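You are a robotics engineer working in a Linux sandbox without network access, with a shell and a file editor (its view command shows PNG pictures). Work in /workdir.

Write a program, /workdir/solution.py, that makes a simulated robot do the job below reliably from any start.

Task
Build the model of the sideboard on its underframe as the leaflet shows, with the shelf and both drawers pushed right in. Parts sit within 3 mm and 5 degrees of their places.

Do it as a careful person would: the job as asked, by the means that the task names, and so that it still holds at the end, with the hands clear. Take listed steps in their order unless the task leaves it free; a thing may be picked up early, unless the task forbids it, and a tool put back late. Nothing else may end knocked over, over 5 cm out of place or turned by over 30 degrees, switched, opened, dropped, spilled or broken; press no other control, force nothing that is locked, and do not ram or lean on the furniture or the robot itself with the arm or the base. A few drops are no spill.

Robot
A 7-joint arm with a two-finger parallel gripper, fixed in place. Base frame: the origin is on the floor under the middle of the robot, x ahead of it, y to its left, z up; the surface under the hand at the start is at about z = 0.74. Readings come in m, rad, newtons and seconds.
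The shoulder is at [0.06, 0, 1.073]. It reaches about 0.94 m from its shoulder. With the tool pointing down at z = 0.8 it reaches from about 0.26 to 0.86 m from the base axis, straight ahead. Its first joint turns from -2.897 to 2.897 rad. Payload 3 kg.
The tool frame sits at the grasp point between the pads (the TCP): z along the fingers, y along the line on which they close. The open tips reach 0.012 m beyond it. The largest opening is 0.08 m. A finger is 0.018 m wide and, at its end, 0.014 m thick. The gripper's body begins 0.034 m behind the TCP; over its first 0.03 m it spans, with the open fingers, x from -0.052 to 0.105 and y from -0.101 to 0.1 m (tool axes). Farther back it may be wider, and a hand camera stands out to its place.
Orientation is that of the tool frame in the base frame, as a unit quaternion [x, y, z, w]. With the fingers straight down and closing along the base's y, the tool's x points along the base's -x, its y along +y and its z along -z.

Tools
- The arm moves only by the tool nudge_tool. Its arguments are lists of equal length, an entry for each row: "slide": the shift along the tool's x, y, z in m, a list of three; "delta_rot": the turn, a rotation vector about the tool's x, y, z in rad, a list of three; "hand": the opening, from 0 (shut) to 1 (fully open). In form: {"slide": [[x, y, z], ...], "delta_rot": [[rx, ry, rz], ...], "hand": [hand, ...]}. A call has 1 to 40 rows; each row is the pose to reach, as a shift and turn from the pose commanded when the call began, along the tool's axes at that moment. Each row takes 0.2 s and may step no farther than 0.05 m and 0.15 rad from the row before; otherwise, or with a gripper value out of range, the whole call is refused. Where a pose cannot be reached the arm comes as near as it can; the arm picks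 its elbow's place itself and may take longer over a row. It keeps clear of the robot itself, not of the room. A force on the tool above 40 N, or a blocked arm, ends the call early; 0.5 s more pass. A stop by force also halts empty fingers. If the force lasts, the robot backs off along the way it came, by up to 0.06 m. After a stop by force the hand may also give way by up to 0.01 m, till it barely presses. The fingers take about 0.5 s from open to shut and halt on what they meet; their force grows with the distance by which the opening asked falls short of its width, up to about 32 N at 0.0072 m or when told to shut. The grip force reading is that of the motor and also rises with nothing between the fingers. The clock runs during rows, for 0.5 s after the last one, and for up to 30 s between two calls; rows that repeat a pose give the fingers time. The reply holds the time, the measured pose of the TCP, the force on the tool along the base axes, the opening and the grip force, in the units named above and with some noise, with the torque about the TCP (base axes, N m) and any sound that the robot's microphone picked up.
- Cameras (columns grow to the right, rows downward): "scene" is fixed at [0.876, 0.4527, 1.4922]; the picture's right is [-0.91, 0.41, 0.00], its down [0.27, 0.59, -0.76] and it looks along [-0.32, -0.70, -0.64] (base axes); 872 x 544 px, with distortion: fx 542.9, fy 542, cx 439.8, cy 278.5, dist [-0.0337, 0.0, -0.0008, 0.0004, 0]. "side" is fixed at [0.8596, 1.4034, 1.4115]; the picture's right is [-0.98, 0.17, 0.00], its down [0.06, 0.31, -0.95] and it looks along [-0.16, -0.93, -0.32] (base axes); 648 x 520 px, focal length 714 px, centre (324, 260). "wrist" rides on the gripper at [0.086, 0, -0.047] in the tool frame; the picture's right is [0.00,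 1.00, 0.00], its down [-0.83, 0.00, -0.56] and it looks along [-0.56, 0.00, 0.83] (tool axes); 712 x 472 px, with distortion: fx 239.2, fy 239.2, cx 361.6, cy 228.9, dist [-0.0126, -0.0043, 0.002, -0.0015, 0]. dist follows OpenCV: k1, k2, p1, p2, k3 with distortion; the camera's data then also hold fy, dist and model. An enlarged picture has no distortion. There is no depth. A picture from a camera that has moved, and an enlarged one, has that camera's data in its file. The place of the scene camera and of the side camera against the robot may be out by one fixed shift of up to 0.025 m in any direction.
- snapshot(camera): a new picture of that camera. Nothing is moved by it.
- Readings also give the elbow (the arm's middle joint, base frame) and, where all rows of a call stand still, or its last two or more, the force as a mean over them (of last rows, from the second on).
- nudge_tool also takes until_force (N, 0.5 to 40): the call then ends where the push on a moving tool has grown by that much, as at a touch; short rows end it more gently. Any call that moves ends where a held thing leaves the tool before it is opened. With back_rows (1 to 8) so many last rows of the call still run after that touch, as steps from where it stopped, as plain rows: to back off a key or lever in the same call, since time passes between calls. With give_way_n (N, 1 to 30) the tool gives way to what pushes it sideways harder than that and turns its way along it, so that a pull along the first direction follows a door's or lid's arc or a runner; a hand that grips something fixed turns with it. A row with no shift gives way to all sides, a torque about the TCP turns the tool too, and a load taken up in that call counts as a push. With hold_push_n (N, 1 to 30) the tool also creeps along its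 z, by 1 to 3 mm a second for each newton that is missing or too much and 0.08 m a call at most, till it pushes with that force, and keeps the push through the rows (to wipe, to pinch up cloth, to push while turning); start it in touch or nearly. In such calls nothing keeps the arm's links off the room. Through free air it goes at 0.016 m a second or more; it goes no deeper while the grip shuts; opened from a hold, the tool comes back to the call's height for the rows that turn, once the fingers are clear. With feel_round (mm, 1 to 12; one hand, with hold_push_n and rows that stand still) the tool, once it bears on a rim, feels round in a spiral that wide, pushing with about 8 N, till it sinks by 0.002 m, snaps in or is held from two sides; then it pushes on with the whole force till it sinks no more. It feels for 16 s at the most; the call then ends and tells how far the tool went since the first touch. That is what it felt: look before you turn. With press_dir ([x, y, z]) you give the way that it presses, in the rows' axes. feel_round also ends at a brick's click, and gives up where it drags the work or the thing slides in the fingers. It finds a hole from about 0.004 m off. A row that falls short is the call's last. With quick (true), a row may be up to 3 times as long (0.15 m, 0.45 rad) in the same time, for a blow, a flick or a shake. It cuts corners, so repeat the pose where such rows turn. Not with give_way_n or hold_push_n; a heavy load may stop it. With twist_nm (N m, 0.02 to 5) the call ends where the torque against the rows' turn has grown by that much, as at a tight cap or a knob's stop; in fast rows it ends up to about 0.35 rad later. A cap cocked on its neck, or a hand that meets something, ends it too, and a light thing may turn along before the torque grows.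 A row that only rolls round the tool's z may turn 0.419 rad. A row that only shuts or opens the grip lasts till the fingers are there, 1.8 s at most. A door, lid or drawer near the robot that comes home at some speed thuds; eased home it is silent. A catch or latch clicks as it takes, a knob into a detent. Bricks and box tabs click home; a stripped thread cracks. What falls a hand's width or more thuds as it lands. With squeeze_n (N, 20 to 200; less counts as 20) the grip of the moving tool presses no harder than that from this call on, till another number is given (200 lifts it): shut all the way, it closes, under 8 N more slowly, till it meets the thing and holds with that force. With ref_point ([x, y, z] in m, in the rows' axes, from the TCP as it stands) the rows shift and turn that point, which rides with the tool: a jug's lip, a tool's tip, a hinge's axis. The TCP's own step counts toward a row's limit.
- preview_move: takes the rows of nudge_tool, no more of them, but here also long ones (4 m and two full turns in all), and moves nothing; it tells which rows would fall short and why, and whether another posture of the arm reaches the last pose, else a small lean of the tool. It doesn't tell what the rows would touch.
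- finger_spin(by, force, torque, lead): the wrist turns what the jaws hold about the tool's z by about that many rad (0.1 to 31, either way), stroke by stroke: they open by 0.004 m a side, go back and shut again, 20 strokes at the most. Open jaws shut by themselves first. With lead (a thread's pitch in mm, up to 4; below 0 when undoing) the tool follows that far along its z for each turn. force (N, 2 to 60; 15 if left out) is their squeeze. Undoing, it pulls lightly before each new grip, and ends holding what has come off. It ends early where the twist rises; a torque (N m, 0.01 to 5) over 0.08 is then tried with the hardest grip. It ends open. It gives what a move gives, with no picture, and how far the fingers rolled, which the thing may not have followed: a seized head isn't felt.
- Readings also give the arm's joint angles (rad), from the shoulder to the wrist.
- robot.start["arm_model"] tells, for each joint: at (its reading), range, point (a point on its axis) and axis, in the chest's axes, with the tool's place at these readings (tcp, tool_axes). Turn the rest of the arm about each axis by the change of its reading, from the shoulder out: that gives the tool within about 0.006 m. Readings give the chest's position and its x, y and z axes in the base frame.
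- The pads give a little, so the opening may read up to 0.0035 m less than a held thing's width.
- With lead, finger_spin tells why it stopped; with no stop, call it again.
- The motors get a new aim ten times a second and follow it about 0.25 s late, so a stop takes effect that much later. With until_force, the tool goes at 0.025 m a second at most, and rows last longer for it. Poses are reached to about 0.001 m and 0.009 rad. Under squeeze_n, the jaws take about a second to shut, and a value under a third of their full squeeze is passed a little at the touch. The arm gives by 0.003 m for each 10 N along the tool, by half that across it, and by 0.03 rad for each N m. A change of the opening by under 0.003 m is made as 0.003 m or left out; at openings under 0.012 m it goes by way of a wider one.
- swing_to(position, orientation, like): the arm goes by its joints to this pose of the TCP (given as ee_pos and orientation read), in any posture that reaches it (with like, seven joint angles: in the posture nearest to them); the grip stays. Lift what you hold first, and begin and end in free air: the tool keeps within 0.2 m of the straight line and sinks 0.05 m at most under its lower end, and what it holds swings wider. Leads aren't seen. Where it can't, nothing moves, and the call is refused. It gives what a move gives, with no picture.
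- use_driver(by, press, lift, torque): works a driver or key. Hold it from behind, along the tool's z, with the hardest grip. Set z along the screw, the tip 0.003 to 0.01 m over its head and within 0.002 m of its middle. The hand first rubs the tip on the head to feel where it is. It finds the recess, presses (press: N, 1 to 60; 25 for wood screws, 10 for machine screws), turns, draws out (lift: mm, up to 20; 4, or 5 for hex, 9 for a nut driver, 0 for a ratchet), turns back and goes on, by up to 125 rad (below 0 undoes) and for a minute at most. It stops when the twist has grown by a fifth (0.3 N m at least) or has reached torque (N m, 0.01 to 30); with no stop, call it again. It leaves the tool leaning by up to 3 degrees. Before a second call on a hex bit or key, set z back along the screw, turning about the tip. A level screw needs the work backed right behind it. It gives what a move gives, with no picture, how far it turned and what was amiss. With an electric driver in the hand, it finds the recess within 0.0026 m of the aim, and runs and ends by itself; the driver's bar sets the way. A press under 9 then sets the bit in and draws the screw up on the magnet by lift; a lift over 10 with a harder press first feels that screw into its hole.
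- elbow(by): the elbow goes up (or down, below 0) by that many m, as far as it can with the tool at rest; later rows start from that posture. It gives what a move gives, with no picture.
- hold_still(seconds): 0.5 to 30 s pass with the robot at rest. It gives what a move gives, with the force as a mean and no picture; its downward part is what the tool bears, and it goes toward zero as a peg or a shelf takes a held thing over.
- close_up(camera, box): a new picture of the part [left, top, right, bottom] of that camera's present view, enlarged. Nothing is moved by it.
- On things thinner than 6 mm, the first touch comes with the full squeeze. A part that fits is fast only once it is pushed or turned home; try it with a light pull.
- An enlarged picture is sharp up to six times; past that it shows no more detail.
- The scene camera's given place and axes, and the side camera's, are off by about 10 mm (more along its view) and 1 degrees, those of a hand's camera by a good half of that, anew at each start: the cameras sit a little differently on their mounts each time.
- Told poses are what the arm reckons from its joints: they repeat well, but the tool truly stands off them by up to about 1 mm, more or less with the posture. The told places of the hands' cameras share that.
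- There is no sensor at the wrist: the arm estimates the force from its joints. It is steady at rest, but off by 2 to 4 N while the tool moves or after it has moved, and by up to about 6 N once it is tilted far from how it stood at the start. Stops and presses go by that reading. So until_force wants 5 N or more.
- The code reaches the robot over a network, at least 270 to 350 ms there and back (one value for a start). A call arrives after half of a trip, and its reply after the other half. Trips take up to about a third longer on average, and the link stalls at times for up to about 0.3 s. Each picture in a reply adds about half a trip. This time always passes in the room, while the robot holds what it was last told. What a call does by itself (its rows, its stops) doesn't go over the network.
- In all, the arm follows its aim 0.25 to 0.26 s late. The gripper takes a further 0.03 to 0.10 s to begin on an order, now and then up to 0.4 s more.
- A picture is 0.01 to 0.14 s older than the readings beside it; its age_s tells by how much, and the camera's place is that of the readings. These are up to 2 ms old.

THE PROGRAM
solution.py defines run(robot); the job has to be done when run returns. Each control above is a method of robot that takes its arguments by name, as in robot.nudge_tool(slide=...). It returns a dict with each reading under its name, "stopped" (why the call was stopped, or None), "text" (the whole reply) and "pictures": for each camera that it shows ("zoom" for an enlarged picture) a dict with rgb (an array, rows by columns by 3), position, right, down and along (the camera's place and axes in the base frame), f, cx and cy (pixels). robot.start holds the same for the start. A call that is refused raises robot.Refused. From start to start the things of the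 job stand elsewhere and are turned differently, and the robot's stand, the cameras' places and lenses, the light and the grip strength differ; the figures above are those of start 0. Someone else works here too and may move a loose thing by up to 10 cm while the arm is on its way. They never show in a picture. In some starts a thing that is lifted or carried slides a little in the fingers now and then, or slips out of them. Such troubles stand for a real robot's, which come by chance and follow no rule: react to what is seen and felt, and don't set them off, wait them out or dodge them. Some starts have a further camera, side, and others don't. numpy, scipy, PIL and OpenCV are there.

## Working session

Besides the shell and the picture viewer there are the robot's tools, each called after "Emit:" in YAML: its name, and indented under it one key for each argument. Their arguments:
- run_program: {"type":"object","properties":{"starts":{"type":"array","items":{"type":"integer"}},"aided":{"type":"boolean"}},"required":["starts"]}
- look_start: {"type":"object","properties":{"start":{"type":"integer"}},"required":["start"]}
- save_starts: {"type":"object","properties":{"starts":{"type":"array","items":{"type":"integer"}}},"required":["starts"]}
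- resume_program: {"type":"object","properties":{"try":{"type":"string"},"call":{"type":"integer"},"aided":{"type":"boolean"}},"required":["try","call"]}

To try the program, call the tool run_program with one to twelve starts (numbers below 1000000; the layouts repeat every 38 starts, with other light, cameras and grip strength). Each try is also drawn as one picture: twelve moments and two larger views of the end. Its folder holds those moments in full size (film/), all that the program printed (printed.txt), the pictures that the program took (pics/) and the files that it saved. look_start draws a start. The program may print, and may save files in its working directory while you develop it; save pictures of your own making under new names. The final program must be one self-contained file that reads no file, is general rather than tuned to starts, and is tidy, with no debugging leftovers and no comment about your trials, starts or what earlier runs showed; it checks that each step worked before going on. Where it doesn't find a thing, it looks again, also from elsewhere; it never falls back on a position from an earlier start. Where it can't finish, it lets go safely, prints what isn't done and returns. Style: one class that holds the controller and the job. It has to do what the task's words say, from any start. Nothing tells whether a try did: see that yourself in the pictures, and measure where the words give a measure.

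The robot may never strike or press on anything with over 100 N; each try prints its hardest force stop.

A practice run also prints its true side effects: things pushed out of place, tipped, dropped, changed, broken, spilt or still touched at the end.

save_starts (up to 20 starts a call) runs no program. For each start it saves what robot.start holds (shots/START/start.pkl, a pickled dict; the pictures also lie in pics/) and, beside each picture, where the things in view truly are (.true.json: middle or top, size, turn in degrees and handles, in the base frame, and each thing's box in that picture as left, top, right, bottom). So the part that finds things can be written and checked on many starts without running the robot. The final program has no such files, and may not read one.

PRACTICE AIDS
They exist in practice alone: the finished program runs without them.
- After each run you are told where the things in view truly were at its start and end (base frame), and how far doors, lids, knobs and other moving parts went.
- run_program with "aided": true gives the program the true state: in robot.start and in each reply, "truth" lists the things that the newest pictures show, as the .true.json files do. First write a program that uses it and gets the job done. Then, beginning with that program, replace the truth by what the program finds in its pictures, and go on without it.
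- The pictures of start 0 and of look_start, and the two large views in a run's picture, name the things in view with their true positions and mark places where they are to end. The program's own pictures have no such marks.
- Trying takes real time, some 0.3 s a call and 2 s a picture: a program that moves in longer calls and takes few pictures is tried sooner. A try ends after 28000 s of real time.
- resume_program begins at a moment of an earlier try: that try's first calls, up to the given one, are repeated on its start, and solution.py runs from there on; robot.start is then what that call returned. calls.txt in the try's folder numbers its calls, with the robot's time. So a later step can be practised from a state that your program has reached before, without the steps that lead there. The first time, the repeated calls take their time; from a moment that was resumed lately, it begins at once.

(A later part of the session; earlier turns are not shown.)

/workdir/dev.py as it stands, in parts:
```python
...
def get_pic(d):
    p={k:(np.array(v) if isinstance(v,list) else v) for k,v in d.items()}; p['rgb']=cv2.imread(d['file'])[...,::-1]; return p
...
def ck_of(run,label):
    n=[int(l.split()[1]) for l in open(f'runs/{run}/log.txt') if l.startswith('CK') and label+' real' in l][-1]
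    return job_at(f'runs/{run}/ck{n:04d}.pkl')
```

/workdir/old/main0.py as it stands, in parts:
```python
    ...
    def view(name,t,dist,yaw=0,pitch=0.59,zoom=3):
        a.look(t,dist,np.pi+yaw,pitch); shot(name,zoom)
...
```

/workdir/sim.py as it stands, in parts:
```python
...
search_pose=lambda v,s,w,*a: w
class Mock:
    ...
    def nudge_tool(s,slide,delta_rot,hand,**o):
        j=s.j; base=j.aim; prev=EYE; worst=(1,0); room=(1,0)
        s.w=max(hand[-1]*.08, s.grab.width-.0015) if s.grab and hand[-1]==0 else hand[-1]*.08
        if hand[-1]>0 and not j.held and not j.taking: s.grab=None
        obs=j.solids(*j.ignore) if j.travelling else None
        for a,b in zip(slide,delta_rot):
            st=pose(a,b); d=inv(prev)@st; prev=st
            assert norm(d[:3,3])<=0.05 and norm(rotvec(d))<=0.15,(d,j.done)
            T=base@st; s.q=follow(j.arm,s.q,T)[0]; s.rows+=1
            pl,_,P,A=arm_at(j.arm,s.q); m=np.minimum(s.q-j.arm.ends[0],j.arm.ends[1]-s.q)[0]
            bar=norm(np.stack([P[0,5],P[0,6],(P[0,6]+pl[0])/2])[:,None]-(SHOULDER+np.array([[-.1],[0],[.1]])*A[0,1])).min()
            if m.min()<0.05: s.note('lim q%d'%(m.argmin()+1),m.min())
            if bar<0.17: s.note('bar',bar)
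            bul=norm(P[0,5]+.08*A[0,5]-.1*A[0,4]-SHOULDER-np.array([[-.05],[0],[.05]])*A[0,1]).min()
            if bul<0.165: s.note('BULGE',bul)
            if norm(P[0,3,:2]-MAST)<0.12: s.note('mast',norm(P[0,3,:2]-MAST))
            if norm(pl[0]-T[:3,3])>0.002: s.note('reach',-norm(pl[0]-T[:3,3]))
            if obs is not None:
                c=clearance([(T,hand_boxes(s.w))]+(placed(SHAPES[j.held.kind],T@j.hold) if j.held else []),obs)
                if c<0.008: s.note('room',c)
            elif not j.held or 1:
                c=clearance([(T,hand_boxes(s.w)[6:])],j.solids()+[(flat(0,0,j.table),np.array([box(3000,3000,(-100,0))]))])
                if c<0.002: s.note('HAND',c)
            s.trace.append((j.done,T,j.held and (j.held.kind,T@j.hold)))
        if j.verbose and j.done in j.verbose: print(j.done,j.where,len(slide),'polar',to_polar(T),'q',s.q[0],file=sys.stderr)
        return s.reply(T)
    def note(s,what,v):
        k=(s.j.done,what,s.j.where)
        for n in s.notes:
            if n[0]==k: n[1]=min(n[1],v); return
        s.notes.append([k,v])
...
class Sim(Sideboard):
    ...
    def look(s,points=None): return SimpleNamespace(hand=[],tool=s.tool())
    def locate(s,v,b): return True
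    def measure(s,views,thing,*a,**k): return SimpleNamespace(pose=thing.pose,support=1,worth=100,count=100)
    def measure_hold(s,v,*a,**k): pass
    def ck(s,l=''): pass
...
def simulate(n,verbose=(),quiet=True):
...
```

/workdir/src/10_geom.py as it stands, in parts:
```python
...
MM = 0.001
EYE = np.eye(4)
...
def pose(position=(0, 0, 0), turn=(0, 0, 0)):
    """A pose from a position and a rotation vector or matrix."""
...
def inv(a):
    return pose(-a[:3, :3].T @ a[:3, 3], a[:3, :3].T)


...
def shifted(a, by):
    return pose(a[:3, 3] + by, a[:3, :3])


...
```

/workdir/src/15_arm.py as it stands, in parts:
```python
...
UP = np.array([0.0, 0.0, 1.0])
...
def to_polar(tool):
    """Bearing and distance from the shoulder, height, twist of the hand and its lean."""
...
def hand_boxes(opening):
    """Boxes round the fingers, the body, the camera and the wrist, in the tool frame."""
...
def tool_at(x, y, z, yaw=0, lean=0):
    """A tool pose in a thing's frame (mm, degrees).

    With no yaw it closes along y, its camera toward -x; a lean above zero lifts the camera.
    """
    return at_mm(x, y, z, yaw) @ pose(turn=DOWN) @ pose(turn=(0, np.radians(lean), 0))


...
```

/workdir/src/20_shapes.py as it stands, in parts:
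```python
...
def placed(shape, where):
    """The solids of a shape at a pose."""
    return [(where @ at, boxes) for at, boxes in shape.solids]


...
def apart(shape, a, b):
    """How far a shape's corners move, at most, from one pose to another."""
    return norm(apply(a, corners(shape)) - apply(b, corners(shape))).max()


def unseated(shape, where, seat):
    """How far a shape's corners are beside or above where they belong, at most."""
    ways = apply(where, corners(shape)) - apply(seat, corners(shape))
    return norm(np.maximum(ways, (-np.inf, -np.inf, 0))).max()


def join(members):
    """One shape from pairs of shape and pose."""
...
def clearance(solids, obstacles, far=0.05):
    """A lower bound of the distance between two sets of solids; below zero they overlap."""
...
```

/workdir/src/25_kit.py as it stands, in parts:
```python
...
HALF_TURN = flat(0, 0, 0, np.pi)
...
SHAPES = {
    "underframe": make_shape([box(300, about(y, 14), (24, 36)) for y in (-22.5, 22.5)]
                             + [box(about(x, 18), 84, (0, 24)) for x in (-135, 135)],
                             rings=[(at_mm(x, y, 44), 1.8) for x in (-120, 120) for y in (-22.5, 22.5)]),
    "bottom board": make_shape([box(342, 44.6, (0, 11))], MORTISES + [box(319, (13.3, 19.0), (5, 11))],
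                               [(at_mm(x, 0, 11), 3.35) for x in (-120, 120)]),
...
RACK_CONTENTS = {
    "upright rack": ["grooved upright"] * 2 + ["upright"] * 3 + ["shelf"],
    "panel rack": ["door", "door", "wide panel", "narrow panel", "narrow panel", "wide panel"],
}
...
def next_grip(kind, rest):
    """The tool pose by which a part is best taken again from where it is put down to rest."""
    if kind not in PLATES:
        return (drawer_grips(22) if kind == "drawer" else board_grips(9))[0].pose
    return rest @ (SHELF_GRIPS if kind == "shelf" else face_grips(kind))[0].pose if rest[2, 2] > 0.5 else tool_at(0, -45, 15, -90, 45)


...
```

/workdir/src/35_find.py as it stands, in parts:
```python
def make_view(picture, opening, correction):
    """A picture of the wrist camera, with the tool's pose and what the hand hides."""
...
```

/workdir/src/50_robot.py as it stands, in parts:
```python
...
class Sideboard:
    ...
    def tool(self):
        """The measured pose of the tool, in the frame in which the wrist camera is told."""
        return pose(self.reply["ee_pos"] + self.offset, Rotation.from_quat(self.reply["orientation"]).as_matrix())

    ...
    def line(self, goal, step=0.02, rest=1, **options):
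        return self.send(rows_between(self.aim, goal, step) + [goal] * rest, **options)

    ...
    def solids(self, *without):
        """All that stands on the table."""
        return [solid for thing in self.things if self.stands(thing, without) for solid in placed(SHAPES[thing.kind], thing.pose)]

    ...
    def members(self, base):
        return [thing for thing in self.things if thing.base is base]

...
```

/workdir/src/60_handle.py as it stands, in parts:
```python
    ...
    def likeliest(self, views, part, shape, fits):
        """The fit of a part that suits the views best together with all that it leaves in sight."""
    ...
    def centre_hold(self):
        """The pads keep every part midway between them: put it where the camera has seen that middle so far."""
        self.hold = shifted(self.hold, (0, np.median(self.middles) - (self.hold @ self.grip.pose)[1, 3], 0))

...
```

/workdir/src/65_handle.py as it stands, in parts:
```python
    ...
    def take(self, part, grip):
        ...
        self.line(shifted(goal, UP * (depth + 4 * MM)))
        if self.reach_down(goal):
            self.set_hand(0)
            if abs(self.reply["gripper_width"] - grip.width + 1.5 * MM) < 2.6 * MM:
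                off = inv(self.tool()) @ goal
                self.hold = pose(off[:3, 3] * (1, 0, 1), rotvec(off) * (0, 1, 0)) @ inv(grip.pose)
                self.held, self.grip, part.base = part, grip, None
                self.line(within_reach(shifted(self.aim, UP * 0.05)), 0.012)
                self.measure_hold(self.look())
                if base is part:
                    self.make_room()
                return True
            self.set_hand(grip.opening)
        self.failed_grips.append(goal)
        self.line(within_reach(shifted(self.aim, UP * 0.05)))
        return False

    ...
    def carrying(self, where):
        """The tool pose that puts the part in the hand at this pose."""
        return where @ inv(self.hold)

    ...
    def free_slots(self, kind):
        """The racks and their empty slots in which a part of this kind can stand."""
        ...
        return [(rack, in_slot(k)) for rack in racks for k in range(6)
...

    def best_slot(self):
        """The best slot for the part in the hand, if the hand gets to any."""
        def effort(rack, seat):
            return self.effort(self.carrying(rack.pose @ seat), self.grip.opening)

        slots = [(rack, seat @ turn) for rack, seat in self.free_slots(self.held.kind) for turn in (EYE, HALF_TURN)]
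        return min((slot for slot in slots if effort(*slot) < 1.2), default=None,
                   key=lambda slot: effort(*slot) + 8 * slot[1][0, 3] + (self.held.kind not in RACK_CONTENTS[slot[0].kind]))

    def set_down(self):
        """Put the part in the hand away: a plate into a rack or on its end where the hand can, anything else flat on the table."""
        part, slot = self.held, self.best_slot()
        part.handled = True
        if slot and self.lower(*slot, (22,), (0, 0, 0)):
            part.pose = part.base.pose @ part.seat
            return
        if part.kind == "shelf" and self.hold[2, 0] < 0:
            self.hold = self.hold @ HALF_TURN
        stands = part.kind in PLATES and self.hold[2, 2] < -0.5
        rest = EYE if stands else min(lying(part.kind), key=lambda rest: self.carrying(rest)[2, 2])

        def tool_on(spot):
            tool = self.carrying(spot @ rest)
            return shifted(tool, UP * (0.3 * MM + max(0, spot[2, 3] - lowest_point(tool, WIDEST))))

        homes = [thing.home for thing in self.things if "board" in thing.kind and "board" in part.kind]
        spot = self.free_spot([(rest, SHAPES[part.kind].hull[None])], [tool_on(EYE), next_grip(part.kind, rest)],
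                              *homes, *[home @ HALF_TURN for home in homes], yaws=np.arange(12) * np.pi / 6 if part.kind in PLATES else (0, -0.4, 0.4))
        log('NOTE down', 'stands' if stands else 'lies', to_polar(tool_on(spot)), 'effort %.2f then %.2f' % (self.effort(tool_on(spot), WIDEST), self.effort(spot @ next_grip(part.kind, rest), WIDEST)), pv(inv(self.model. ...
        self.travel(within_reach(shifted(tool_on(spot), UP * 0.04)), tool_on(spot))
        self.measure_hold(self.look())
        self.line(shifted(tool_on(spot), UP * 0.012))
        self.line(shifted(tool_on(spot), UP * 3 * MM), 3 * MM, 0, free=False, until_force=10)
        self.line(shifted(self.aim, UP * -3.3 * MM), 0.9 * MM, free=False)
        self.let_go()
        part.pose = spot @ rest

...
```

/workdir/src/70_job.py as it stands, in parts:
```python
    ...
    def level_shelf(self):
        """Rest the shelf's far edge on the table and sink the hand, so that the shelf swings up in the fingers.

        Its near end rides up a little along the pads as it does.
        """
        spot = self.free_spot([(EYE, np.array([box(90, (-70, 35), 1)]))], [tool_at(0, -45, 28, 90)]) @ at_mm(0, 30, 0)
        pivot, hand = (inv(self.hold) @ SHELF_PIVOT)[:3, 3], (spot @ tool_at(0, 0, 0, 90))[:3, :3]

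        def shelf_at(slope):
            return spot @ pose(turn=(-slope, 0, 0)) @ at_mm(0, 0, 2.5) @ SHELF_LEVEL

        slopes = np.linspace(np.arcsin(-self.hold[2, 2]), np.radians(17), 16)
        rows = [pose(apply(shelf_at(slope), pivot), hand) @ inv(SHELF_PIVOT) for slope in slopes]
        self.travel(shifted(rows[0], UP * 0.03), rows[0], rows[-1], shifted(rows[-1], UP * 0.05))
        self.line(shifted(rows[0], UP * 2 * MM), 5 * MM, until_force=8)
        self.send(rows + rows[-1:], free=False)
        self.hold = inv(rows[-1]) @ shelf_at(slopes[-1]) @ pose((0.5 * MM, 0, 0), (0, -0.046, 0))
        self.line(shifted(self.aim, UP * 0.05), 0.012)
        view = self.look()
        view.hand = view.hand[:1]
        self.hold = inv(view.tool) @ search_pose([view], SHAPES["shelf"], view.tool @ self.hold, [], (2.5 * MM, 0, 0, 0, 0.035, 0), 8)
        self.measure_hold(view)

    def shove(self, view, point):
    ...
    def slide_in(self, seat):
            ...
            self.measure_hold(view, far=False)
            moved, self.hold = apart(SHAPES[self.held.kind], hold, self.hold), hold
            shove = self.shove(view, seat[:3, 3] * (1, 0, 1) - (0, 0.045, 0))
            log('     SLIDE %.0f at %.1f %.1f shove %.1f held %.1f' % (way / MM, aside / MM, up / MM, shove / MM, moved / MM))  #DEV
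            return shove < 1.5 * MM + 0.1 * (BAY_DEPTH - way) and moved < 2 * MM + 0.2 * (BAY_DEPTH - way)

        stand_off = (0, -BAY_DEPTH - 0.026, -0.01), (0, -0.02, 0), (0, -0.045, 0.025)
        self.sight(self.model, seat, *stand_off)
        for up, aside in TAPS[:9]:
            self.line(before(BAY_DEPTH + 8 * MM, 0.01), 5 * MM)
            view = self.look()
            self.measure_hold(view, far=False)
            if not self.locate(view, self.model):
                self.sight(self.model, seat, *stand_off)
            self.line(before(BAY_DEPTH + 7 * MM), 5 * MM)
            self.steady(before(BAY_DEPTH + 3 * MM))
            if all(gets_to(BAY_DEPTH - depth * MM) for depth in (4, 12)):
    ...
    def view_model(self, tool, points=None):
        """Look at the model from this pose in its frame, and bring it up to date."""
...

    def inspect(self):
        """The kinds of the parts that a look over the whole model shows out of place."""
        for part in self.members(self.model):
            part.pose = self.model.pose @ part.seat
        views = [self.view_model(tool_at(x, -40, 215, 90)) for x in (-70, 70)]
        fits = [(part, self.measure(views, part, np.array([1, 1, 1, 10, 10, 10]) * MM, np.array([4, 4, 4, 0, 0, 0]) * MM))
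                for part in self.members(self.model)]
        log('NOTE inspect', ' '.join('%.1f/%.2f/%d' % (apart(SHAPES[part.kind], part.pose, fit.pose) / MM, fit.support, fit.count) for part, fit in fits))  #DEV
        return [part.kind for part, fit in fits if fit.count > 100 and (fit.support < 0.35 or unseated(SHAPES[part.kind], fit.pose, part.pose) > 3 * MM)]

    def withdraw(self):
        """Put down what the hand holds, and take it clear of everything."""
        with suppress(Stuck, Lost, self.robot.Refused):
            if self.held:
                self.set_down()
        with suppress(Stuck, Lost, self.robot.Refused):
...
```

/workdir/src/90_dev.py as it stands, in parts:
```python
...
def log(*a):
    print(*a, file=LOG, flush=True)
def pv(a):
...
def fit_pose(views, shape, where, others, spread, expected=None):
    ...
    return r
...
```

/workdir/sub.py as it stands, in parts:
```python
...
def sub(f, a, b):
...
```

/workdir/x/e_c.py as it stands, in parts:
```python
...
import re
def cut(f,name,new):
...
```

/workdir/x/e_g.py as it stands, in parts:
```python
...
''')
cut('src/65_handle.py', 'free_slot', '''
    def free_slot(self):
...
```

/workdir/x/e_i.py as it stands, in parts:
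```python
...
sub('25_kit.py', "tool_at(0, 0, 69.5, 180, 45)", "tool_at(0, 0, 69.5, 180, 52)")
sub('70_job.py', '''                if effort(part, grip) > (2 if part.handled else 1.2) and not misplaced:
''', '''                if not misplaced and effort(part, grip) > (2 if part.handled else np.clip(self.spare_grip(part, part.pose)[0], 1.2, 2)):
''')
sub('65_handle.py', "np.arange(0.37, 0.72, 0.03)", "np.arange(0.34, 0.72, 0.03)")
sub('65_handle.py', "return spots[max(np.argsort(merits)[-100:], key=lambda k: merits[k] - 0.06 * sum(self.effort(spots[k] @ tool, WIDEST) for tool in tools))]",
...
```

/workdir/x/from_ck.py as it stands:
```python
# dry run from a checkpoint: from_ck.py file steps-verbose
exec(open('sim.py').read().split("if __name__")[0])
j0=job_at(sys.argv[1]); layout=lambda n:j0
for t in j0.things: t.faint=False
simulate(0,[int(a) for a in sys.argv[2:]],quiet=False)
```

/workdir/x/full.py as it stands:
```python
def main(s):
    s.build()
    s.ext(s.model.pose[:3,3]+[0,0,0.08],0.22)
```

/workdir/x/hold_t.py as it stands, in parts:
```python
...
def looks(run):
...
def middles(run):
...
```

View /workdir/x/v.png

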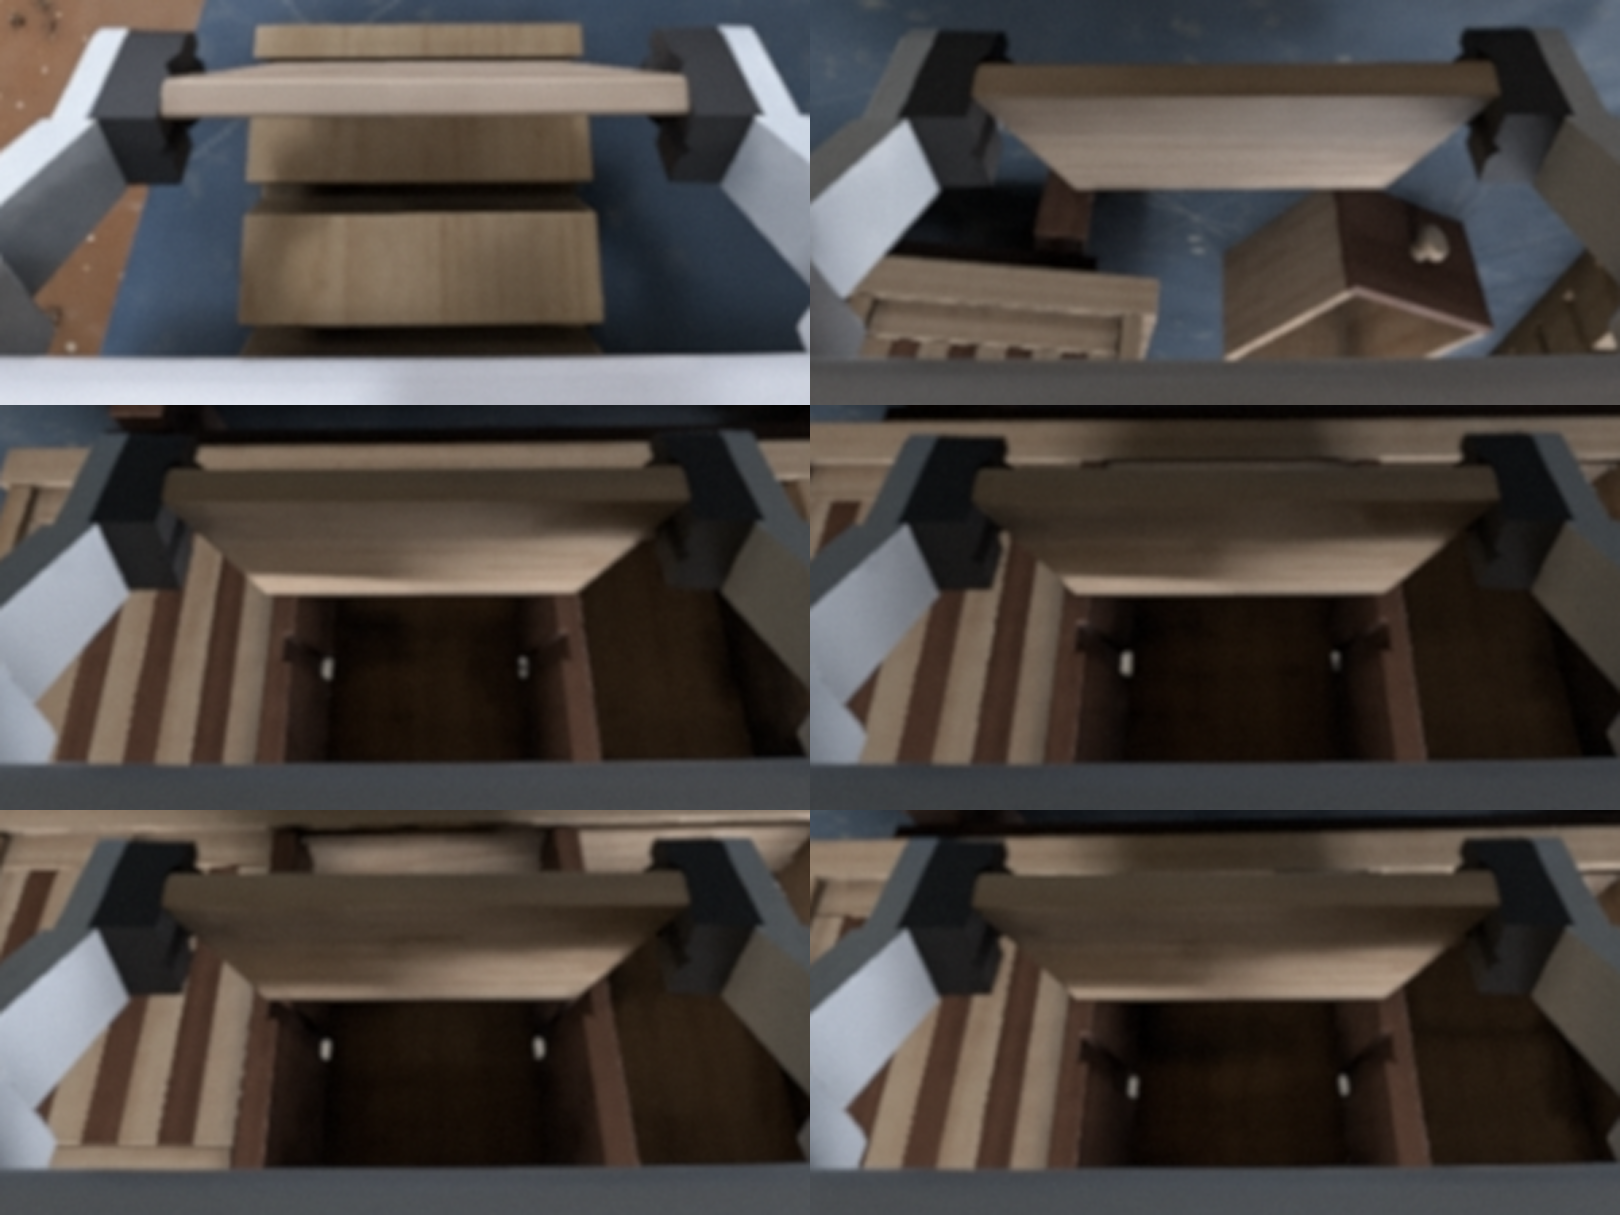

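```bash
cd /workdir; grep -n "measure_hold" src/*.py sim.py x/from_ck.py | cut -c1-160; cat > x/e_42.py <<'E'
import sys; sys.path[:0]=['/workdir','/workdir/x']
from e_c import sub, cut
s=open('src/60_handle.py').read()
a=s.index('    def measure_hold(')
s=s[:a]+'''    def measure_hold(self, view, *earlier, far=True):
        """See how the part sits in the fingers: it may have slid along the pads and turned about their axis."""
        shape = SHAPES[self.held.kind]
        self.centre_hold()
        in_hand = join([(shape, self.hold)])
        in_hand.weight *= 1 + 4 * np.abs(in_hand.along[:, 1])
        view.hand, others = view.hand[:1], self.solids()
        views = [view] + [SimpleNamespace(**{**vars(view), "image": other.image}) for other in earlier]
        kept = fit_pose(views, in_hand, view.tool, others, np.array([0.2 * MM, 0.5 * MM, 0.2 * MM, 0.0015, 0.002, 0.0015]))
        log('     kept %.2f w%.0f %s' % (kept.support, kept.worth, pv(inv(view.tool) @ kept.pose)))  #DEV
        slides = [pose(-view.tool[2, :3] * (1, 0, 1) * sink * MM, (0, turn, 0)) for sink in (0, 8, 16, 24) for turn in (0, -0.14, 0.14)]
        fits = [kept]
        for slide in slides[:None if far and kept.support < 0.78 else 1]:
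            slid = view.tool @ slide
            for share in (1, 0.4):
                slid = search_pose(views, in_hand, slid, others, np.array([5 * MM, 0, 5 * MM, 0, 0.08, 0]) * share, 7)
            slid = fit_pose(views, in_hand, slid, others, np.array([2 * MM, 0.3 * MM, 2 * MM, 0.0015, 0.03, 0.0015]))
            if slid.support > kept.support + (0.1 if slide is slides[0] else 0.2) and slid.worth > 1.1 * kept.worth:
                fits.append(slid)
        fit = self.likeliest([view], self.held, in_hand, fits)
        self.hold = inv(view.tool) @ fit.pose @ self.hold
        self.middles.append((self.hold @ self.grip.pose)[1, 3])
        log('     middle %.2f of %.2f' % (self.middles[-1] / MM, np.median(self.middles) / MM))  #DEV
        self.centre_hold()
        view.hand += placed(shape, view.tool @ self.hold)
        return fit  #DEV

    def check_hold(self, view):
        """Measure the hold; if the part seems to have slid, see it before another background, too. Gives the last view."""
        hold = self.hold
        self.measure_hold(view)
        if apart(SHAPES[self.held.kind], hold, self.hold) < 2.5 * MM:
            return view
        log('NOTE again', self.held.kind, pv(self.hold @ inv(hold)))  #DEV
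        self.line(shifted(self.aim, UP * 8 * MM), 4 * MM)
        self.hold, again = hold, self.look()
        self.measure_hold(again, view)
        log('NOTE   ...', pv(self.hold @ inv(hold)))  #DEV
        return again
'''
open('src/60_handle.py','w').write(s)
sub('65_handle.py','''                self.measure_hold(self.look())
                if base is part:''','''                self.check_hold(self.look())
                if base is part:''')
sub('65_handle.py','''            view = self.look()
            self.measure_hold(view)
            if self.locate(view, base):''','''            if self.locate(self.check_hold(self.look()), base):''')
sub('65_handle.py','''tool_on(spot))
        self.measure_hold(self.look())''','''tool_on(spot))
        self.check_hold(self.look())''')
sub('70_job.py','''        self.measure_hold(view)
''','''        self.check_hold(view)
''')
sub('70_job.py','''            view = self.look()
            self.measure_hold(view, far=False)
            if not self.locate(view, self.model):''','''            if not self.locate(self.check_hold(self.look()), self.model):''')
sub('70_job.py','TAPS[:9]','TAPS[:5]')
cut('src/65_handle.py','best_slot','''    def best_slot(self):
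        """The best slot for the part in the hand, if there is one that the hand gets to, now and to take the part again."""
        def effort(rack, seat):
            again = min(self.effort(rack.pose @ seat @ turn @ next_grip(self.held.kind, EYE), 0.016) for turn in (EYE, HALF_TURN))
            return max(self.effort(self.carrying(rack.pose @ seat), self.grip.opening), again - 0.6)

        slots = [(rack, seat @ turn) for rack, seat in self.free_slots(self.held.kind) for turn in (EYE, HALF_TURN)]
        return min((slot for slot in slots if effort(*slot) < 1.2), default=None,
                   key=lambda slot: effort(*slot) + 8 * slot[1][0, 3] + (self.held.kind not in RACK_CONTENTS[slot[0].kind]))
''')
E
python3 x/e_42.py; python3 build.py x/full.py; grep -n -B2 -A14 "def best_slot" src/65_handle.py; grep -n "_hold" src/*.py | cut -c1-140
```

```text
src/60_handle.py:102:    def measure_hold(self, view, far=True):
src/65_handle.py:36:                self.measure_hold(self.look())
src/65_handle.py:78:            self.measure_hold(view)
src/65_handle.py:133:                    self.measure_hold(self.look())
src/65_handle.py:221:        self.measure_hold(self.look())
src/70_job.py:135:        self.measure_hold(view)
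src/70_job.py:156:            self.measure_hold(view, far=False)
src/70_job.py:167:            self.measure_hold(view, far=False)
src/90_dev.py:52:    def measure_hold(s, view, *a, **k):
src/90_dev.py:53:        h = s.hold; r = super().measure_hold(view, *a, **k)
sim.py:65:    def measure_hold(s,v,*a,**k): pass
187-                if all(norm((other.seat - in_slot(k))[:3, 3]) > 0.01 for other in self.members(rack))]
188-
189:    def best_slot(self):
190-        """The best slot for the part in the hand, if there is one that the hand gets to, now and to take the part again."""
191-        def effort(rack, seat):
192-            again = min(self.effort(rack.pose @ seat @ turn @ next_grip(self.held.kind, EYE), 0.016) for turn in (EYE, HALF_TURN))
193-            return max(self.effort(self.carrying(rack.pose @ seat), self.grip.opening), again - 0.6)
194-
195-        slots = [(rack, seat @ turn) for rack, seat in self.free_slots(self.held.kind) for turn in (EYE, HALF_TURN)]
196-        return min((slot for slot in slots if effort(*slot) < 1.2), default=None,
197-                   key=lambda slot: effort(*slot) + 8 * slot[1][0, 3] + (self.held.kind not in RACK_CONTENTS[slot[0].kind]))
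198-
199-    def set_down(self):
200-        """Put the part in the hand away: a plate into a rack or on its end where the hand can, anything else flat on the table."""
201-        part, slot = self.held, self.best_slot()
202-        part.handled = True
203-        if slot and self.lower(*slot, (22,), (0, 0, 0)):
src/60_handle.py:98:    def centre_hold(self):
src/60_handle.py:102:    def measure_hold(self, view, *earlier, far=True):
src/60_handle.py:105:        self.centre_hold()
src/60_handle.py:125:        self.centre_hold()
src/60_handle.py:129:    def check_hold(self, view):
src/60_handle.py:132:        self.measure_hold(view)
src/60_handle.py:138:        self.measure_hold(again, view)
src/65_handle.py:36:                self.check_hold(self.look())
src/65_handle.py:77:            if self.locate(self.check_hold(self.look()), base):
src/65_handle.py:131:                    self.measure_hold(self.look())
src/65_handle.py:220:        self.check_hold(self.look())
src/70_job.py:135:        self.check_hold(view)
src/70_job.py:156:            self.measure_hold(view, far=False)
src/70_job.py:166:            if not self.locate(self.check_hold(self.look()), self.model):
src/90_dev.py:52:    def measure_hold(s, view, *a, **k):
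src/90_dev.py:53:        h = s.hold; r = super().measure_hold(view, *a, **k)
```

Emit:
resume_program:
  try: "040_start50"
  call: 326

```text
start 50: the program ran to its end; ended at 891 s after 136 calls; force stops 0; side effects: none; picture: runs/042_start50/film.png
truly, at the start (base frame, m): model underframe middle [0.455, -0.412, 0.762], turned -126.0 degrees; bottom board middle [0.529, -0.109, 0.746], turned -137.0 degrees; top board middle [0.452, -0.018, 0.745], turned 39.0 degrees; bottom board middle [0.259, -0.357, 0.746], turned 51.0 degrees; top board middle [0.111, -0.357, 0.745], turned 51.0 degrees; upright middle [0.738, -0.105, 0.801], turned 147.0 degrees; upright middle [0.768, -0.124, 0.801], turned 147.0 degrees; grooved upright middle [0.679, -0.067, 0.801], turned 147.0 degrees; grooved upright middle [0.709, -0.086, 0.801], turned 147.0 degrees; upright middle [0.797, -0.143, 0.801], turned 147.0 degrees; wide back panel middle [0.165, -0.629, 0.795], turned -148.0 degrees; narrow back panel middle [0.184, -0.658, 0.795], turned -148.0 degrees; narrow back panel middle [0.202, -0.688, 0.795], turned -148.0 degrees; wide back panel middle [0.221, -0.718, 0.795], turned -148.0 degrees; striped model door middle [0.128, -0.569, 0.795], turned -148.0 degrees; striped model door middle [0.147, -0.599, 0.795], turned -148.0 degrees
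truly, at the end (base frame, m): model underframe middle [0.455, -0.414, 0.762], turned -126.0 degrees; bottom board middle [0.437, -0.4, 0.781], turned -126.0 degrees; top board middle [0.438, -0.401, 0.878], turned -126.0 degrees; bottom board middle [0.473, -0.427, 0.781], turned 54.0 degrees; top board middle [0.474, -0.428, 0.878], turned 54.0 degrees; upright middle [0.502, -0.351, 0.83], turned 54.0 degrees; upright middle [0.552, -0.283, 0.83], turned 53.0 degrees; grooved upright middle [0.456, -0.414, 0.83], turned -127.0 degrees; grooved upright middle [0.409, -0.477, 0.83], turned 54.0 degrees; upright middle [0.359, -0.545, 0.83], turned 54.0 degrees; striped model door middle [0.496, -0.294, 0.828], turned 53.0 degrees; striped model door middle [0.352, -0.488, 0.828], turned -127.0 degrees; model shelf middle [0.429, -0.443, 0.829], turned 53.0 degrees; model drawer middle [0.425, -0.44, 0.806], turned -127.0 degrees; model drawer middle [0.425, -0.44, 0.851], turned -127.0 degrees
The sideboard is built.
```

Emit:
resume_program:
  try: "040_start62"
  call: 453

```text
start 62: the program ran to its end; ended at 1271 s after 168 calls; force stops 0; side effects: none; picture: runs/043_start62/film.png
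truly, at the start (base frame, m): model underframe middle [0.661, 0.099, 0.762], turned -90.0 degrees; bottom board middle [0.551, 0.286, 0.746], turned -89.0 degrees; top board middle [0.439, 0.349, 0.746], turned -84.0 degrees; bottom board middle [0.544, -0.1, 0.746], turned 87.0 degrees; top board middle [0.445, -0.105, 0.746], turned -83.0 degrees; upright middle [0.704, 0.463, 0.801], turned -172.0 degrees; upright middle [0.738, 0.468, 0.801], turned -172.0 degrees; grooved upright middle [0.634, 0.453, 0.801], turned -172.0 degrees; grooved upright middle [0.669, 0.458, 0.801], turned -172.0 degrees; upright middle [0.773, 0.472, 0.801], turned -172.0 degrees; wide back panel middle [0.724, -0.284, 0.795], turned -83.0 degrees; narrow back panel middle [0.759, -0.28, 0.795], turned -83.0 degrees; narrow back panel middle [0.794, -0.276, 0.795], turned -83.0 degrees; wide back panel middle [0.828, -0.272, 0.795], turned -83.0 degrees; striped model door middle [0.655, -0.292, 0.795], turned -83.0 degrees; striped model door middle [0.689, -0.288, 0.795], turned -83.0 degrees
truly, at the end (base frame, m): model underframe middle [0.662, 0.1, 0.762], turned -90.0 degrees; bottom board middle [0.639, 0.1, 0.781], turned -90.0 degrees; top board middle [0.64, 0.1, 0.878], turned -90.0 degrees; bottom board middle [0.684, 0.1, 0.781], turned 90.0 degrees; top board middle [0.685, 0.1, 0.878], turned 90.0 degrees; upright middle [0.662, 0.178, 0.83], turned -90.0 degrees; upright middle [0.662, 0.263, 0.83], turned -90.0 degrees; grooved upright middle [0.662, 0.1, 0.83], turned -90.0 degrees; grooved upright middle [0.662, 0.022, 0.83], turned 90.0 degrees; upright middle [0.662, -0.063, 0.83], turned 90.0 degrees; wide back panel middle [0.7, 0.221, 0.828], turned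 90.0 degrees; narrow back panel middle [0.7, 0.14, 0.828], turned 90.0 degrees; narrow back panel middle [0.701, 0.061, 0.828], turned 90.0 degrees; wide back panel middle [0.7, -0.021, 0.828], turned 90.0 degrees; striped model door middle [0.623, 0.22, 0.828], turned 90.0 degrees; striped model door middle [0.623, -0.021, 0.828], turned -90.0 degrees
The sideboard is built.
```

```bash
cd /workdir; for r in 042_start50 043_start62; do echo $r; grep -E "STEP|MOUNT|SLIDE|NOTE|LOST|way|hold sup|WAY" runs/$r/log.txt | sed 's/doubt.*//' | cut -c1-290 | head -70; done; timeout 200 python3 sim.py 19 | cut -c1-400
```

```text
042_start50
STEP 15 shelf
MOUNT shelf effort 0.08 polar [-0.21  0.78  0.82  2.78 -0.32 -0.84]
     hold sup 0.78 w456 d(tool) [0.25 0.51 0.33 | 0.2 0.7 -0.2] 
     hold sup 0.82 w463 d(tool) [-0.05 0.00 0.22 | -0.1 2.2 -0.2] 
     hold sup 0.83 w477 d(tool) [-0.10 -0.00 -0.01 | 0.2 -1.2 -0.1] 
     hold sup 0.64 w291 d(tool) [-0.09 0.00 -0.01 | -0.2 -0.1 0.2] 
     hold sup 0.67 w275 d(tool) [0.03 0.00 0.08 | -0.1 -1.2 0.1] 
     SLIDE 77 at 0.0 0.0 shove 0.1 held 0.1
     hold sup 0.80 w411 d(tool) [0.08 -0.00 0.05 | 0.5 -1.5 -0.4] 
     SLIDE 69 at 0.0 0.0 shove -0.2 held 0.1
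     way 29.0
     WAY 0.86 [-0.03 -0.21 0.60 | -10.1 1.6 -0.8]
STEP 16 lower drawer
MOUNT drawer effort 0.02 polar [-0.32  0.55  0.78 -0.73 -0.26 -0.29]
     hold sup 0.69 w457 d(tool) [-0.53 0.50 0.20 | -0.9 10.9 1.1] 
     hold sup 0.68 w487 d(tool) [-0.04 -0.01 0.03 | -1.2 4.6 1.4] 
     hold sup 0.68 w508 d(tool) [0.09 0.00 -0.26 | -0.3 3.0 0.8] 
     hold sup 0.75 w615 d(tool) [0.15 -0.00 -0.22 | 0.4 3.1 0.3] 
     SLIDE 77 at 0.0 0.0 shove 0.1 held 0.4
     hold sup 0.64 w452 d(tool) [0.55 0.00 -0.51 | -1.3 -7.3 1.0] 
     SLIDE 69 at 0.0 0.0 shove 0.1 held 1.1
     way 36.0
     WAY 0.77 [0.05 0.35 0.02 | -5.0 1.4 -3.0]
STEP 17 upper drawer
MOUNT drawer effort 0.05 polar [-1.25  0.53  0.78  0.32  0.04 -0.13]
     hold sup 0.75 w701 d(tool) [-1.44 0.49 -0.46 | -2.4 12.2 1.8] 
     hold sup 0.78 w766 d(tool) [-0.10 0.00 -0.03 | -3.0 1.2 2.3] 
     hold sup 0.73 w692 d(tool) [-0.03 0.00 0.01 | -1.0 1.6 1.1] 
     hold sup 0.70 w754 d(tool) [0.62 -0.00 -0.39 | 0.7 -7.3 -0.0] 
     SLIDE 77 at 0.0 0.0 shove -0.0 held 1.1
     hold sup 0.75 w682 d(tool) [0.38 0.00 -0.25 | -0.6 -0.3 0.4] 
     SLIDE 69 at 0.0 0.0 shove -0.1 held 0.5
     way 20.0
     WAY 0.75 [-0.27 1.09 -0.20 | 5.0 4.7 0.8]
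NOTE inspect 1.0/0.71/621 0.8/0.91/27 1.3/0.82/594 0.4/0.83/864 1.3/0.84/160 1.9/0.79/169 2.4/0.73/220 1.2/0.78/148 0.9/0.90/204 1.0/0.86/87 0.5/0.96/61 1.6/0.99/41 0.0/0.00/0 0.0/0.00/0 0.0/0.00/0 0.0/0.00/0 1.1/0.76/113 1.2/0.83/123
043_start62
STEP 15 shelf
MOUNT shelf effort 0.08 polar [ 0.57  0.88  0.82  2.7  -0.38 -0.82]
     hold sup 0.83 w487 d(tool) [0.02 0.71 0.18 | -1.8 -1.2 1.3] 
     hold sup 0.86 w509 d(tool) [0.04 0.00 0.16 | -3.3 1.9 2.0] 
     hold sup 0.87 w474 d(tool) [-0.62 -0.01 7.88 | 0.4 175.3 -0.2] 
NOTE again shelf [-0.62 -0.01 7.88 | 0.4 175.3 -0.2]
     hold sup 0.61 w644 d(tool) [-0.26 -0.00 -0.08 | 0.4 -2.1 -0.5] 
NOTE   ... [-0.26 -0.00 -0.08 | 0.4 -2.1 -0.5]
     hold sup 0.85 w426 d(tool) [-6.38 0.00 4.86 | 1.2 38.2 -0.8] 
NOTE again shelf [-6.38 0.00 4.86 | 1.2 38.2 -0.8]
     hold sup 0.83 w833 d(tool) [-4.27 -0.00 3.49 | 1.5 41.2 -0.9] 
NOTE   ... [-4.27 -0.00 3.49 | 1.5 41.2 -0.9]
     hold sup 0.85 w436 d(tool) [0.01 -0.01 -0.02 | 1.2 -0.0 -0.8] 
     SLIDE 77 at 0.0 0.0 shove -0.2 held 0.1
     hold sup 0.85 w440 d(tool) [0.05 -0.01 -0.00 | 1.5 -0.5 -1.0] 
     SLIDE 69 at 0.0 0.0 shove -0.2 held 0.1
     way 20.0
     WAY 0.68 [0.15 0.58 -0.08 | 2.5 -0.6 2.1]
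STEP 16 lower drawer
MOUNT drawer effort 0.08 polar [-0.25  0.6   0.78  0.83  0.28 -0.26]
     hold sup 0.81 w720 d(tool) [-0.17 0.72 -0.12 | -1.3 3.3 0.3] 
LOST stopped in row 12: the held thing left the tool; the commanded pose is now the measured one
NOTE seek drawer 0.86 [498.27 -135.42 739.92 | 0.0 -0.4 -912.2] w1691
MOUNT drawer effort 0.03 polar [-0.37  0.44  0.78  1.03  0.33 -0.2 ]
     hold sup 0.78 w633 d(tool) [-0.74 0.72 -0.49 | -1.6 9.5 1.9] 
     hold sup 0.68 w507 d(tool) [-0.16 -0.00 0.03 | -1.5 6.1 1.1] 
     hold sup 0.68 w551 d(tool) [0.08 -0.00 -0.10 | -0.7 1.4 0.5] 
     hold sup 0.73 w578 d(tool) [0.08 0.00 -0.07 | -0.8 -0.5 0.6] 
     SLIDE 77 at 0.0 0.0 shove 0.3 held 0.1
     hold sup 0.65 w524 d(tool) [0.43 -0.00 -0.34 | 0.3 -11.2 -0.3] 
     SLIDE 69 at 0.0 0.0 shove 0.2 held 1.2
     way 36.0
     WAY 0.71 [0.18 0.67 0.09 | 0.2 4.1 1.4]
STEP 17 upper drawer
MOUNT drawer effort 22.65 polar [ 0.39  0.75  0.78  1.34  0.14 -0.03]
NOTE near effort 0.05 [0.00 25.00 33.00 | 2221.4 -2221.4 -0.0] [ 0.47  0.77  0.77  1.27 -0.   -0.  ]
     hold sup 0.71 w1529 d(tool) [-0.08 0.71 0.02 | 0.9 -2.2 -2.4] 
NOTE down lies [ 0.62  0.57  0.77  0.38  0.   -0.  ] effort 0.08 then 0.01 [-212.62 -148.67 -0.15 | 1.7 -1.6 1006.1]
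     hold sup 0.83 w1977 d(tool) [0.10 -0.00 -0.01 | 0.9 -3.1 -0.2] 
MOUNT drawer effort 0.01 polar [ 0.58  0.52  0.78  0.43  0.06 -0.13]
     hold sup 0.86 w870 d(tool) [-0.54 0.71 -0.53 | -2.8 1.8 2.7] 
     hold sup 0.82 w819 d(tool) [0.15 0.00 0.03 | -1.3 1.1 0.6] 
     hold sup 0.80 w836 d(tool) [0.01 0.01 -0.03 | -0.9 2.1 0.6] 
     hold sup 0.80 w855 d(tool) [0.20 0.01 -0.14 | -0.6 -3.9 0.6] 
     SLIDE 77 at 0.0 0.0 shove 0.1 held 0.5
     hold sup 0.81 w710 d(tool) [-0.01 0.01 0.01 | -0.4 2.0 0.2] 
     SLIDE 69 at 0.0 0.0 shove 0.0 held 0.2
     way 20.0
     WAY 0.83 [0.36 1.99 -0.49 | 11.3 3.8 -2.2]
NOTE inspect 0.8/0.74/628 1.1/0.95/27 1.3/0.90/862 1.5/0.87/599 1.5/0.86/234 1.1/0.83/213 1.8/0.76/160 0.7/0.90/204 1.4/0.93/204 1.1/0.85/88 0.7/0.93/64 0.9/0.99/60 0.0/0.00/0 0.0/0.00/0 0.0/0.00/0 0.0/0.00/0 1.3/0.89/132 1.1/0.82/86
19 done 18 rows 2613 swivels 39 t 103 ['narrow panel', 'narrow panel', 'wide panel', 'drawer']  17:HAND@reach_down=-0.001 17:HAND@take=-0.001 COSTS  R 0.54
```

```bash
cd /workdir; timeout 250 python3 - <<'E' 2>&1 | grep -E "MOUNT|NOTE|STEP|HAND" | sed -n '/STEP 8/,$p' | cut -c1-220
import sys; sys.argv=['x']
src=open('sim.py').read().split("if __name__")[0]
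exec(src)
simulate(19,quiet=False)
E
```

```text
STEP 8 back panel
MOUNT narrow panel effort 2.27 polar [ 0.15  0.81  0.83 -0.93 -0.   -0.  ]
NOTE near effort 0.61 [0.00 25.75 85.00 | 1760.0 1760.0 -729.0] [ 0.18  0.8   0.83 -0.95 -0.64 -0.46]
MOUNT narrow panel effort 0.04 polar [1.28 0.57 0.83 1.27 0.   0.  ]
STEP 9 back panel
MOUNT narrow panel effort 4.63 polar [ 0.18  0.84  0.83 -0.95 -0.   -0.  ]
NOTE near effort 0.61 [0.00 25.75 85.00 | 1760.0 1760.0 -729.0] [ 0.2   0.83  0.83 -0.98 -0.65 -0.44]
MOUNT narrow panel effort 0.04 polar [1.28 0.57 0.83 1.27 0.   0.  ]
STEP 10 back panel
MOUNT wide panel effort 6.94 polar [ 0.2   0.87  0.83 -0.98 -0.   -0.  ]
NOTE near effort 1.41 [0.00 0.00 88.00 | 2996.2 -0.0 944.7] [ 0.2   0.87  0.84  3.74  0.34 -0.51]
MOUNT wide panel effort 0.04 polar [1.28 0.57 0.83 1.27 0.   0.  ]
STEP 11 door
MOUNT door effort 0.11 polar [ 0.07  0.73  0.83 -0.84 -0.   -0.  ]
STEP 12 door
MOUNT door effort 0.03 polar [ 0.1   0.76  0.83 -0.87 -0.   -0.  ]
STEP 13 back top board
MOUNT top board effort 0.11 polar [1.1  0.37 0.75 1.23 0.   0.  ]
NOTE panels 0.0/1.00 0.0/1.00 0.0/1.00 0.0/1.00
STEP 14 front top board
MOUNT top board effort 0.07 polar [ 0.09  0.43  0.76 -0.91 -0.   -0.  ]
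NOTE panels 0.0/1.00 0.0/1.00
STEP 15 shelf
MOUNT shelf effort 0.27 polar [ 1.21  0.74  0.82  2.91 -0.21 -0.88]
STEP 16 lower drawer
MOUNT drawer effort 0.09 polar [0.27 0.67 0.78 3.02 0.05 0.38]
STEP 17 upper drawer
MOUNT drawer effort 9.29 polar [1.01 0.59 0.78 2.75 0.15 0.35]
NOTE near effort 0.43 [18.00 38.00 33.00 | -0.0 -2618.0 -0.0] [ 1.1   0.53  0.77  1.09 -0.46  0.24]
NOTE down lies [ 0.08  0.56  0.77 -1.54  0.52  0.02] effort 0.05 then 0.00 [229.58 -146.57 0.34 | -2.9 -0.5 -766.1]
MOUNT drawer effort 0.00 polar [ 0.11  0.48  0.78  0.   -0.   -0.14]
NOTE inspect 0.0/1.00/100 0.0/1.00/100 0.0/1.00/100 0.0/1.00/100 0.0/1.00/100 0.0/1.00/100 0.0/1.00/100 0.0/1.00/100 0.0/1.00/100 0.0/1.00/100 0.0/1.00/100 0.0/1.00/100 0.0/1.00/100 0.0/1.00/100 0.0/1.00/100 0.0/1.00/100
19 done 18 rows 2613 swivels 39 t 101 ['narrow panel', 'narrow panel', 'wide panel', 'drawer']  17:HAND@reach_down=-0.001 17:HAND@take=-0.001 COSTS  R 0.54
```

```bash
cd /workdir; grep -n -A8 "^def unseated" src/*.py; cat > x/insp.py <<'E'
import sys,re; sys.path[:0]=['/workdir','/workdir/x']
from hold_t import *
for run in sys.argv[1:]:
    j=ck_of(run,'done 18'); L=looks(run); ks=list(L)[-2:]
    views=[make_view(get_pic(L[k]),0.0,j.correction) for k in ks]
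    for p in j.members(j.model): p.pose=j.model.pose@p.seat
    for v in views: j.locate(v,j.model)
    out=[]
    for p in j.members(j.model):
        f=j.measure(views,p,np.array([1,1,1,10,10,10])*MM,np.array([4,4,4,0,0,0])*MM)
        s=fit_pose(views,SHAPES[p.kind],p.pose,j.solids(p),np.array([1,1,1,10,10,10])*MM)
        if f.count>100: out.append('%s %.1f/%.2f:%.1f/%.2f'%(p.kind[:3],unseated(SHAPES[p.kind],f.pose,p.pose)/MM,f.support,unseated(SHAPES[p.kind],s.pose,p.pose)/MM,s.support))
    print(run,' | '.join(out))
E
python3 x/insp.py 040_start56 041_start50 042_start50 040_start62
```

```text
src/20_shapes.py:82:def unseated(shape, where, seat):
src/20_shapes.py-83-    """How far a shape's corners are beside or above where they belong, at most."""
src/20_shapes.py-84-    ways = apply(where, corners(shape)) - apply(seat, corners(shape))
src/20_shapes.py-85-    return norm(np.maximum(ways, (-np.inf, -np.inf, 0))).max()
src/20_shapes.py-86-
src/20_shapes.py-87-
src/20_shapes.py-88-def join(members):
src/20_shapes.py-89-    """One shape from pairs of shape and pose."""
src/20_shapes.py-90-    def turned(name):
040_start56 bot 3.8/0.73:3.5/0.72 | top 1.4/0.84:1.6/0.83 | top 1.8/0.85:1.8/0.85 | gro 2.3/0.78:2.3/0.77 | gro 2.7/0.74:2.7/0.74 | upr 1.9/0.76:1.4/0.82 | upr 1.5/0.83:1.5/0.83 | upr 1.3/0.94:1.3/0.94
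041_start50 bot 1.0/0.72:1.0/0.72 | top 1.8/0.84:1.8/0.84 | top 2.0/0.87:2.0/0.87 | gro 1.2/0.77:1.7/0.78 | gro 1.6/0.75:1.6/0.75 | upr 1.4/0.74:0.9/0.74 | upr 1.1/0.87:1.1/0.88 | dra 1.9/0.65:1.9/0.65 | dra 0.9/0.80:1.0/0.83
042_start50 bot 1.4/0.75:1.5/0.74 | top 0.7/0.80:0.5/0.81 | top 1.1/0.83:0.8/0.83 | gro 1.9/0.72:1.2/0.80 | gro 1.4/0.77:1.1/0.69 | upr 1.2/0.67:1.5/0.71 | upr 1.2/0.92:1.1/0.93 | doo 4.9/0.89:1.9/0.97
040_start62 bot 1.1/0.73:2.0/0.75 | top 0.8/0.90:0.8/0.90 | top 1.0/0.90:1.0/0.90 | gro 1.0/0.81:1.0/0.81 | gro 1.2/0.82:1.2/0.83 | upr 1.1/0.81:1.0/0.82 | upr 0.9/0.87:0.9/0.87 | upr 0.3/0.93:0.3/0.93 | dra 1.3/0.74:1.3/0.74
```

```bash
cd /workdir; cat > x/e_43.py <<'E'
import sys; sys.path[:0]=['/workdir','/workdir/x']
from e_c import sub, cut
cut('src/70_job.py','inspect','''    def inspect(self):
        """The kinds of the parts that a look over the whole model shows out of place."""
        def amiss(part):
            shape = SHAPES[part.kind]
            seated = fit_pose(views, shape, part.pose, self.solids(part), np.array([0.4, 0.4, 0.4, 2, 2, 2]) * MM)
            fit = self.measure(views, part, np.array([1, 1, 1, 10, 10, 10]) * MM, np.array([4, 4, 4, 0, 0, 0]) * MM)
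            off = unseated(shape, fit.pose, part.pose)
            log('NOTE inspect %s %.1f %.2f:%.2f %d' % (part.kind, off / MM, fit.support, seated.support, fit.count)) if off > 2.5 * MM else 0  #DEV
            return fit.count > 100 and (fit.support < 0.35 or off > 3 * MM and fit.support > seated.support + 0.15)

        for part in self.members(self.model):
            part.pose = self.model.pose @ part.seat
        views = [self.view_model(tool_at(x, -40, 215, 90)) for x in (-70, 70)]
        return [part.kind for part in self.members(self.model) if amiss(part)]
''')
E
python3 x/e_43.py; python3 build.py x/full.py; cat > x/insp2.py <<'E'
import sys,re; sys.path[:0]=['/workdir','/workdir/x']
from hold_t import *
import dev
dev.log=lambda *a: print(*a) if a[0].startswith('NOTE') else 0
for run in sys.argv[1:]:
    j=ck_of(run,'done 18'); L=looks(run); ks=list(L)[-2:]
    vs=[make_view(get_pic(L[k]),0.0,j.correction) for k in ks]
    def vm(*a):
        v=vs.pop(0); j.locate(v,j.model); return v
    j.view_model=vm
    print(run,j.inspect())
E
python3 x/insp2.py 040_start56 042_start50; cp -r src old/src_043; (sleep 5; timeout 400 python3 - <<'E' > /tmp/hand19.txt 2>&1
import sys; sys.argv=['x']
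src=open('sim.py').read().split("if __name__")[0].replace("if c<0.002: s.note('HAND',c)","if c<0.002: s.note('HAND',c); print('HAND',j.where,to_polar(T),[(t.kind,k,round(clearance([(T,hand_boxes(s.w)[k:k+1])],placed(SHAPES[t.kind],t.pose)),4)) for t in j.things for k in range(6,11) if clearance([(T,hand_boxes(s.w)[k:k+1])],placed(SHAPES[t.kind],t.pose))<0.002],file=sys.stderr)")
exec(src)
simulate(19)
E
) > /dev/null 2>&1 &
```

```text
NOTE inspect bottom board 3.8 0.73:0.71 606
NOTE inspect bottom board 5.4 0.98:0.68 25
NOTE inspect grooved upright 2.7 0.74:0.71 213
040_start56 []
NOTE inspect door 4.9 0.89:0.98 171
042_start50 []
```

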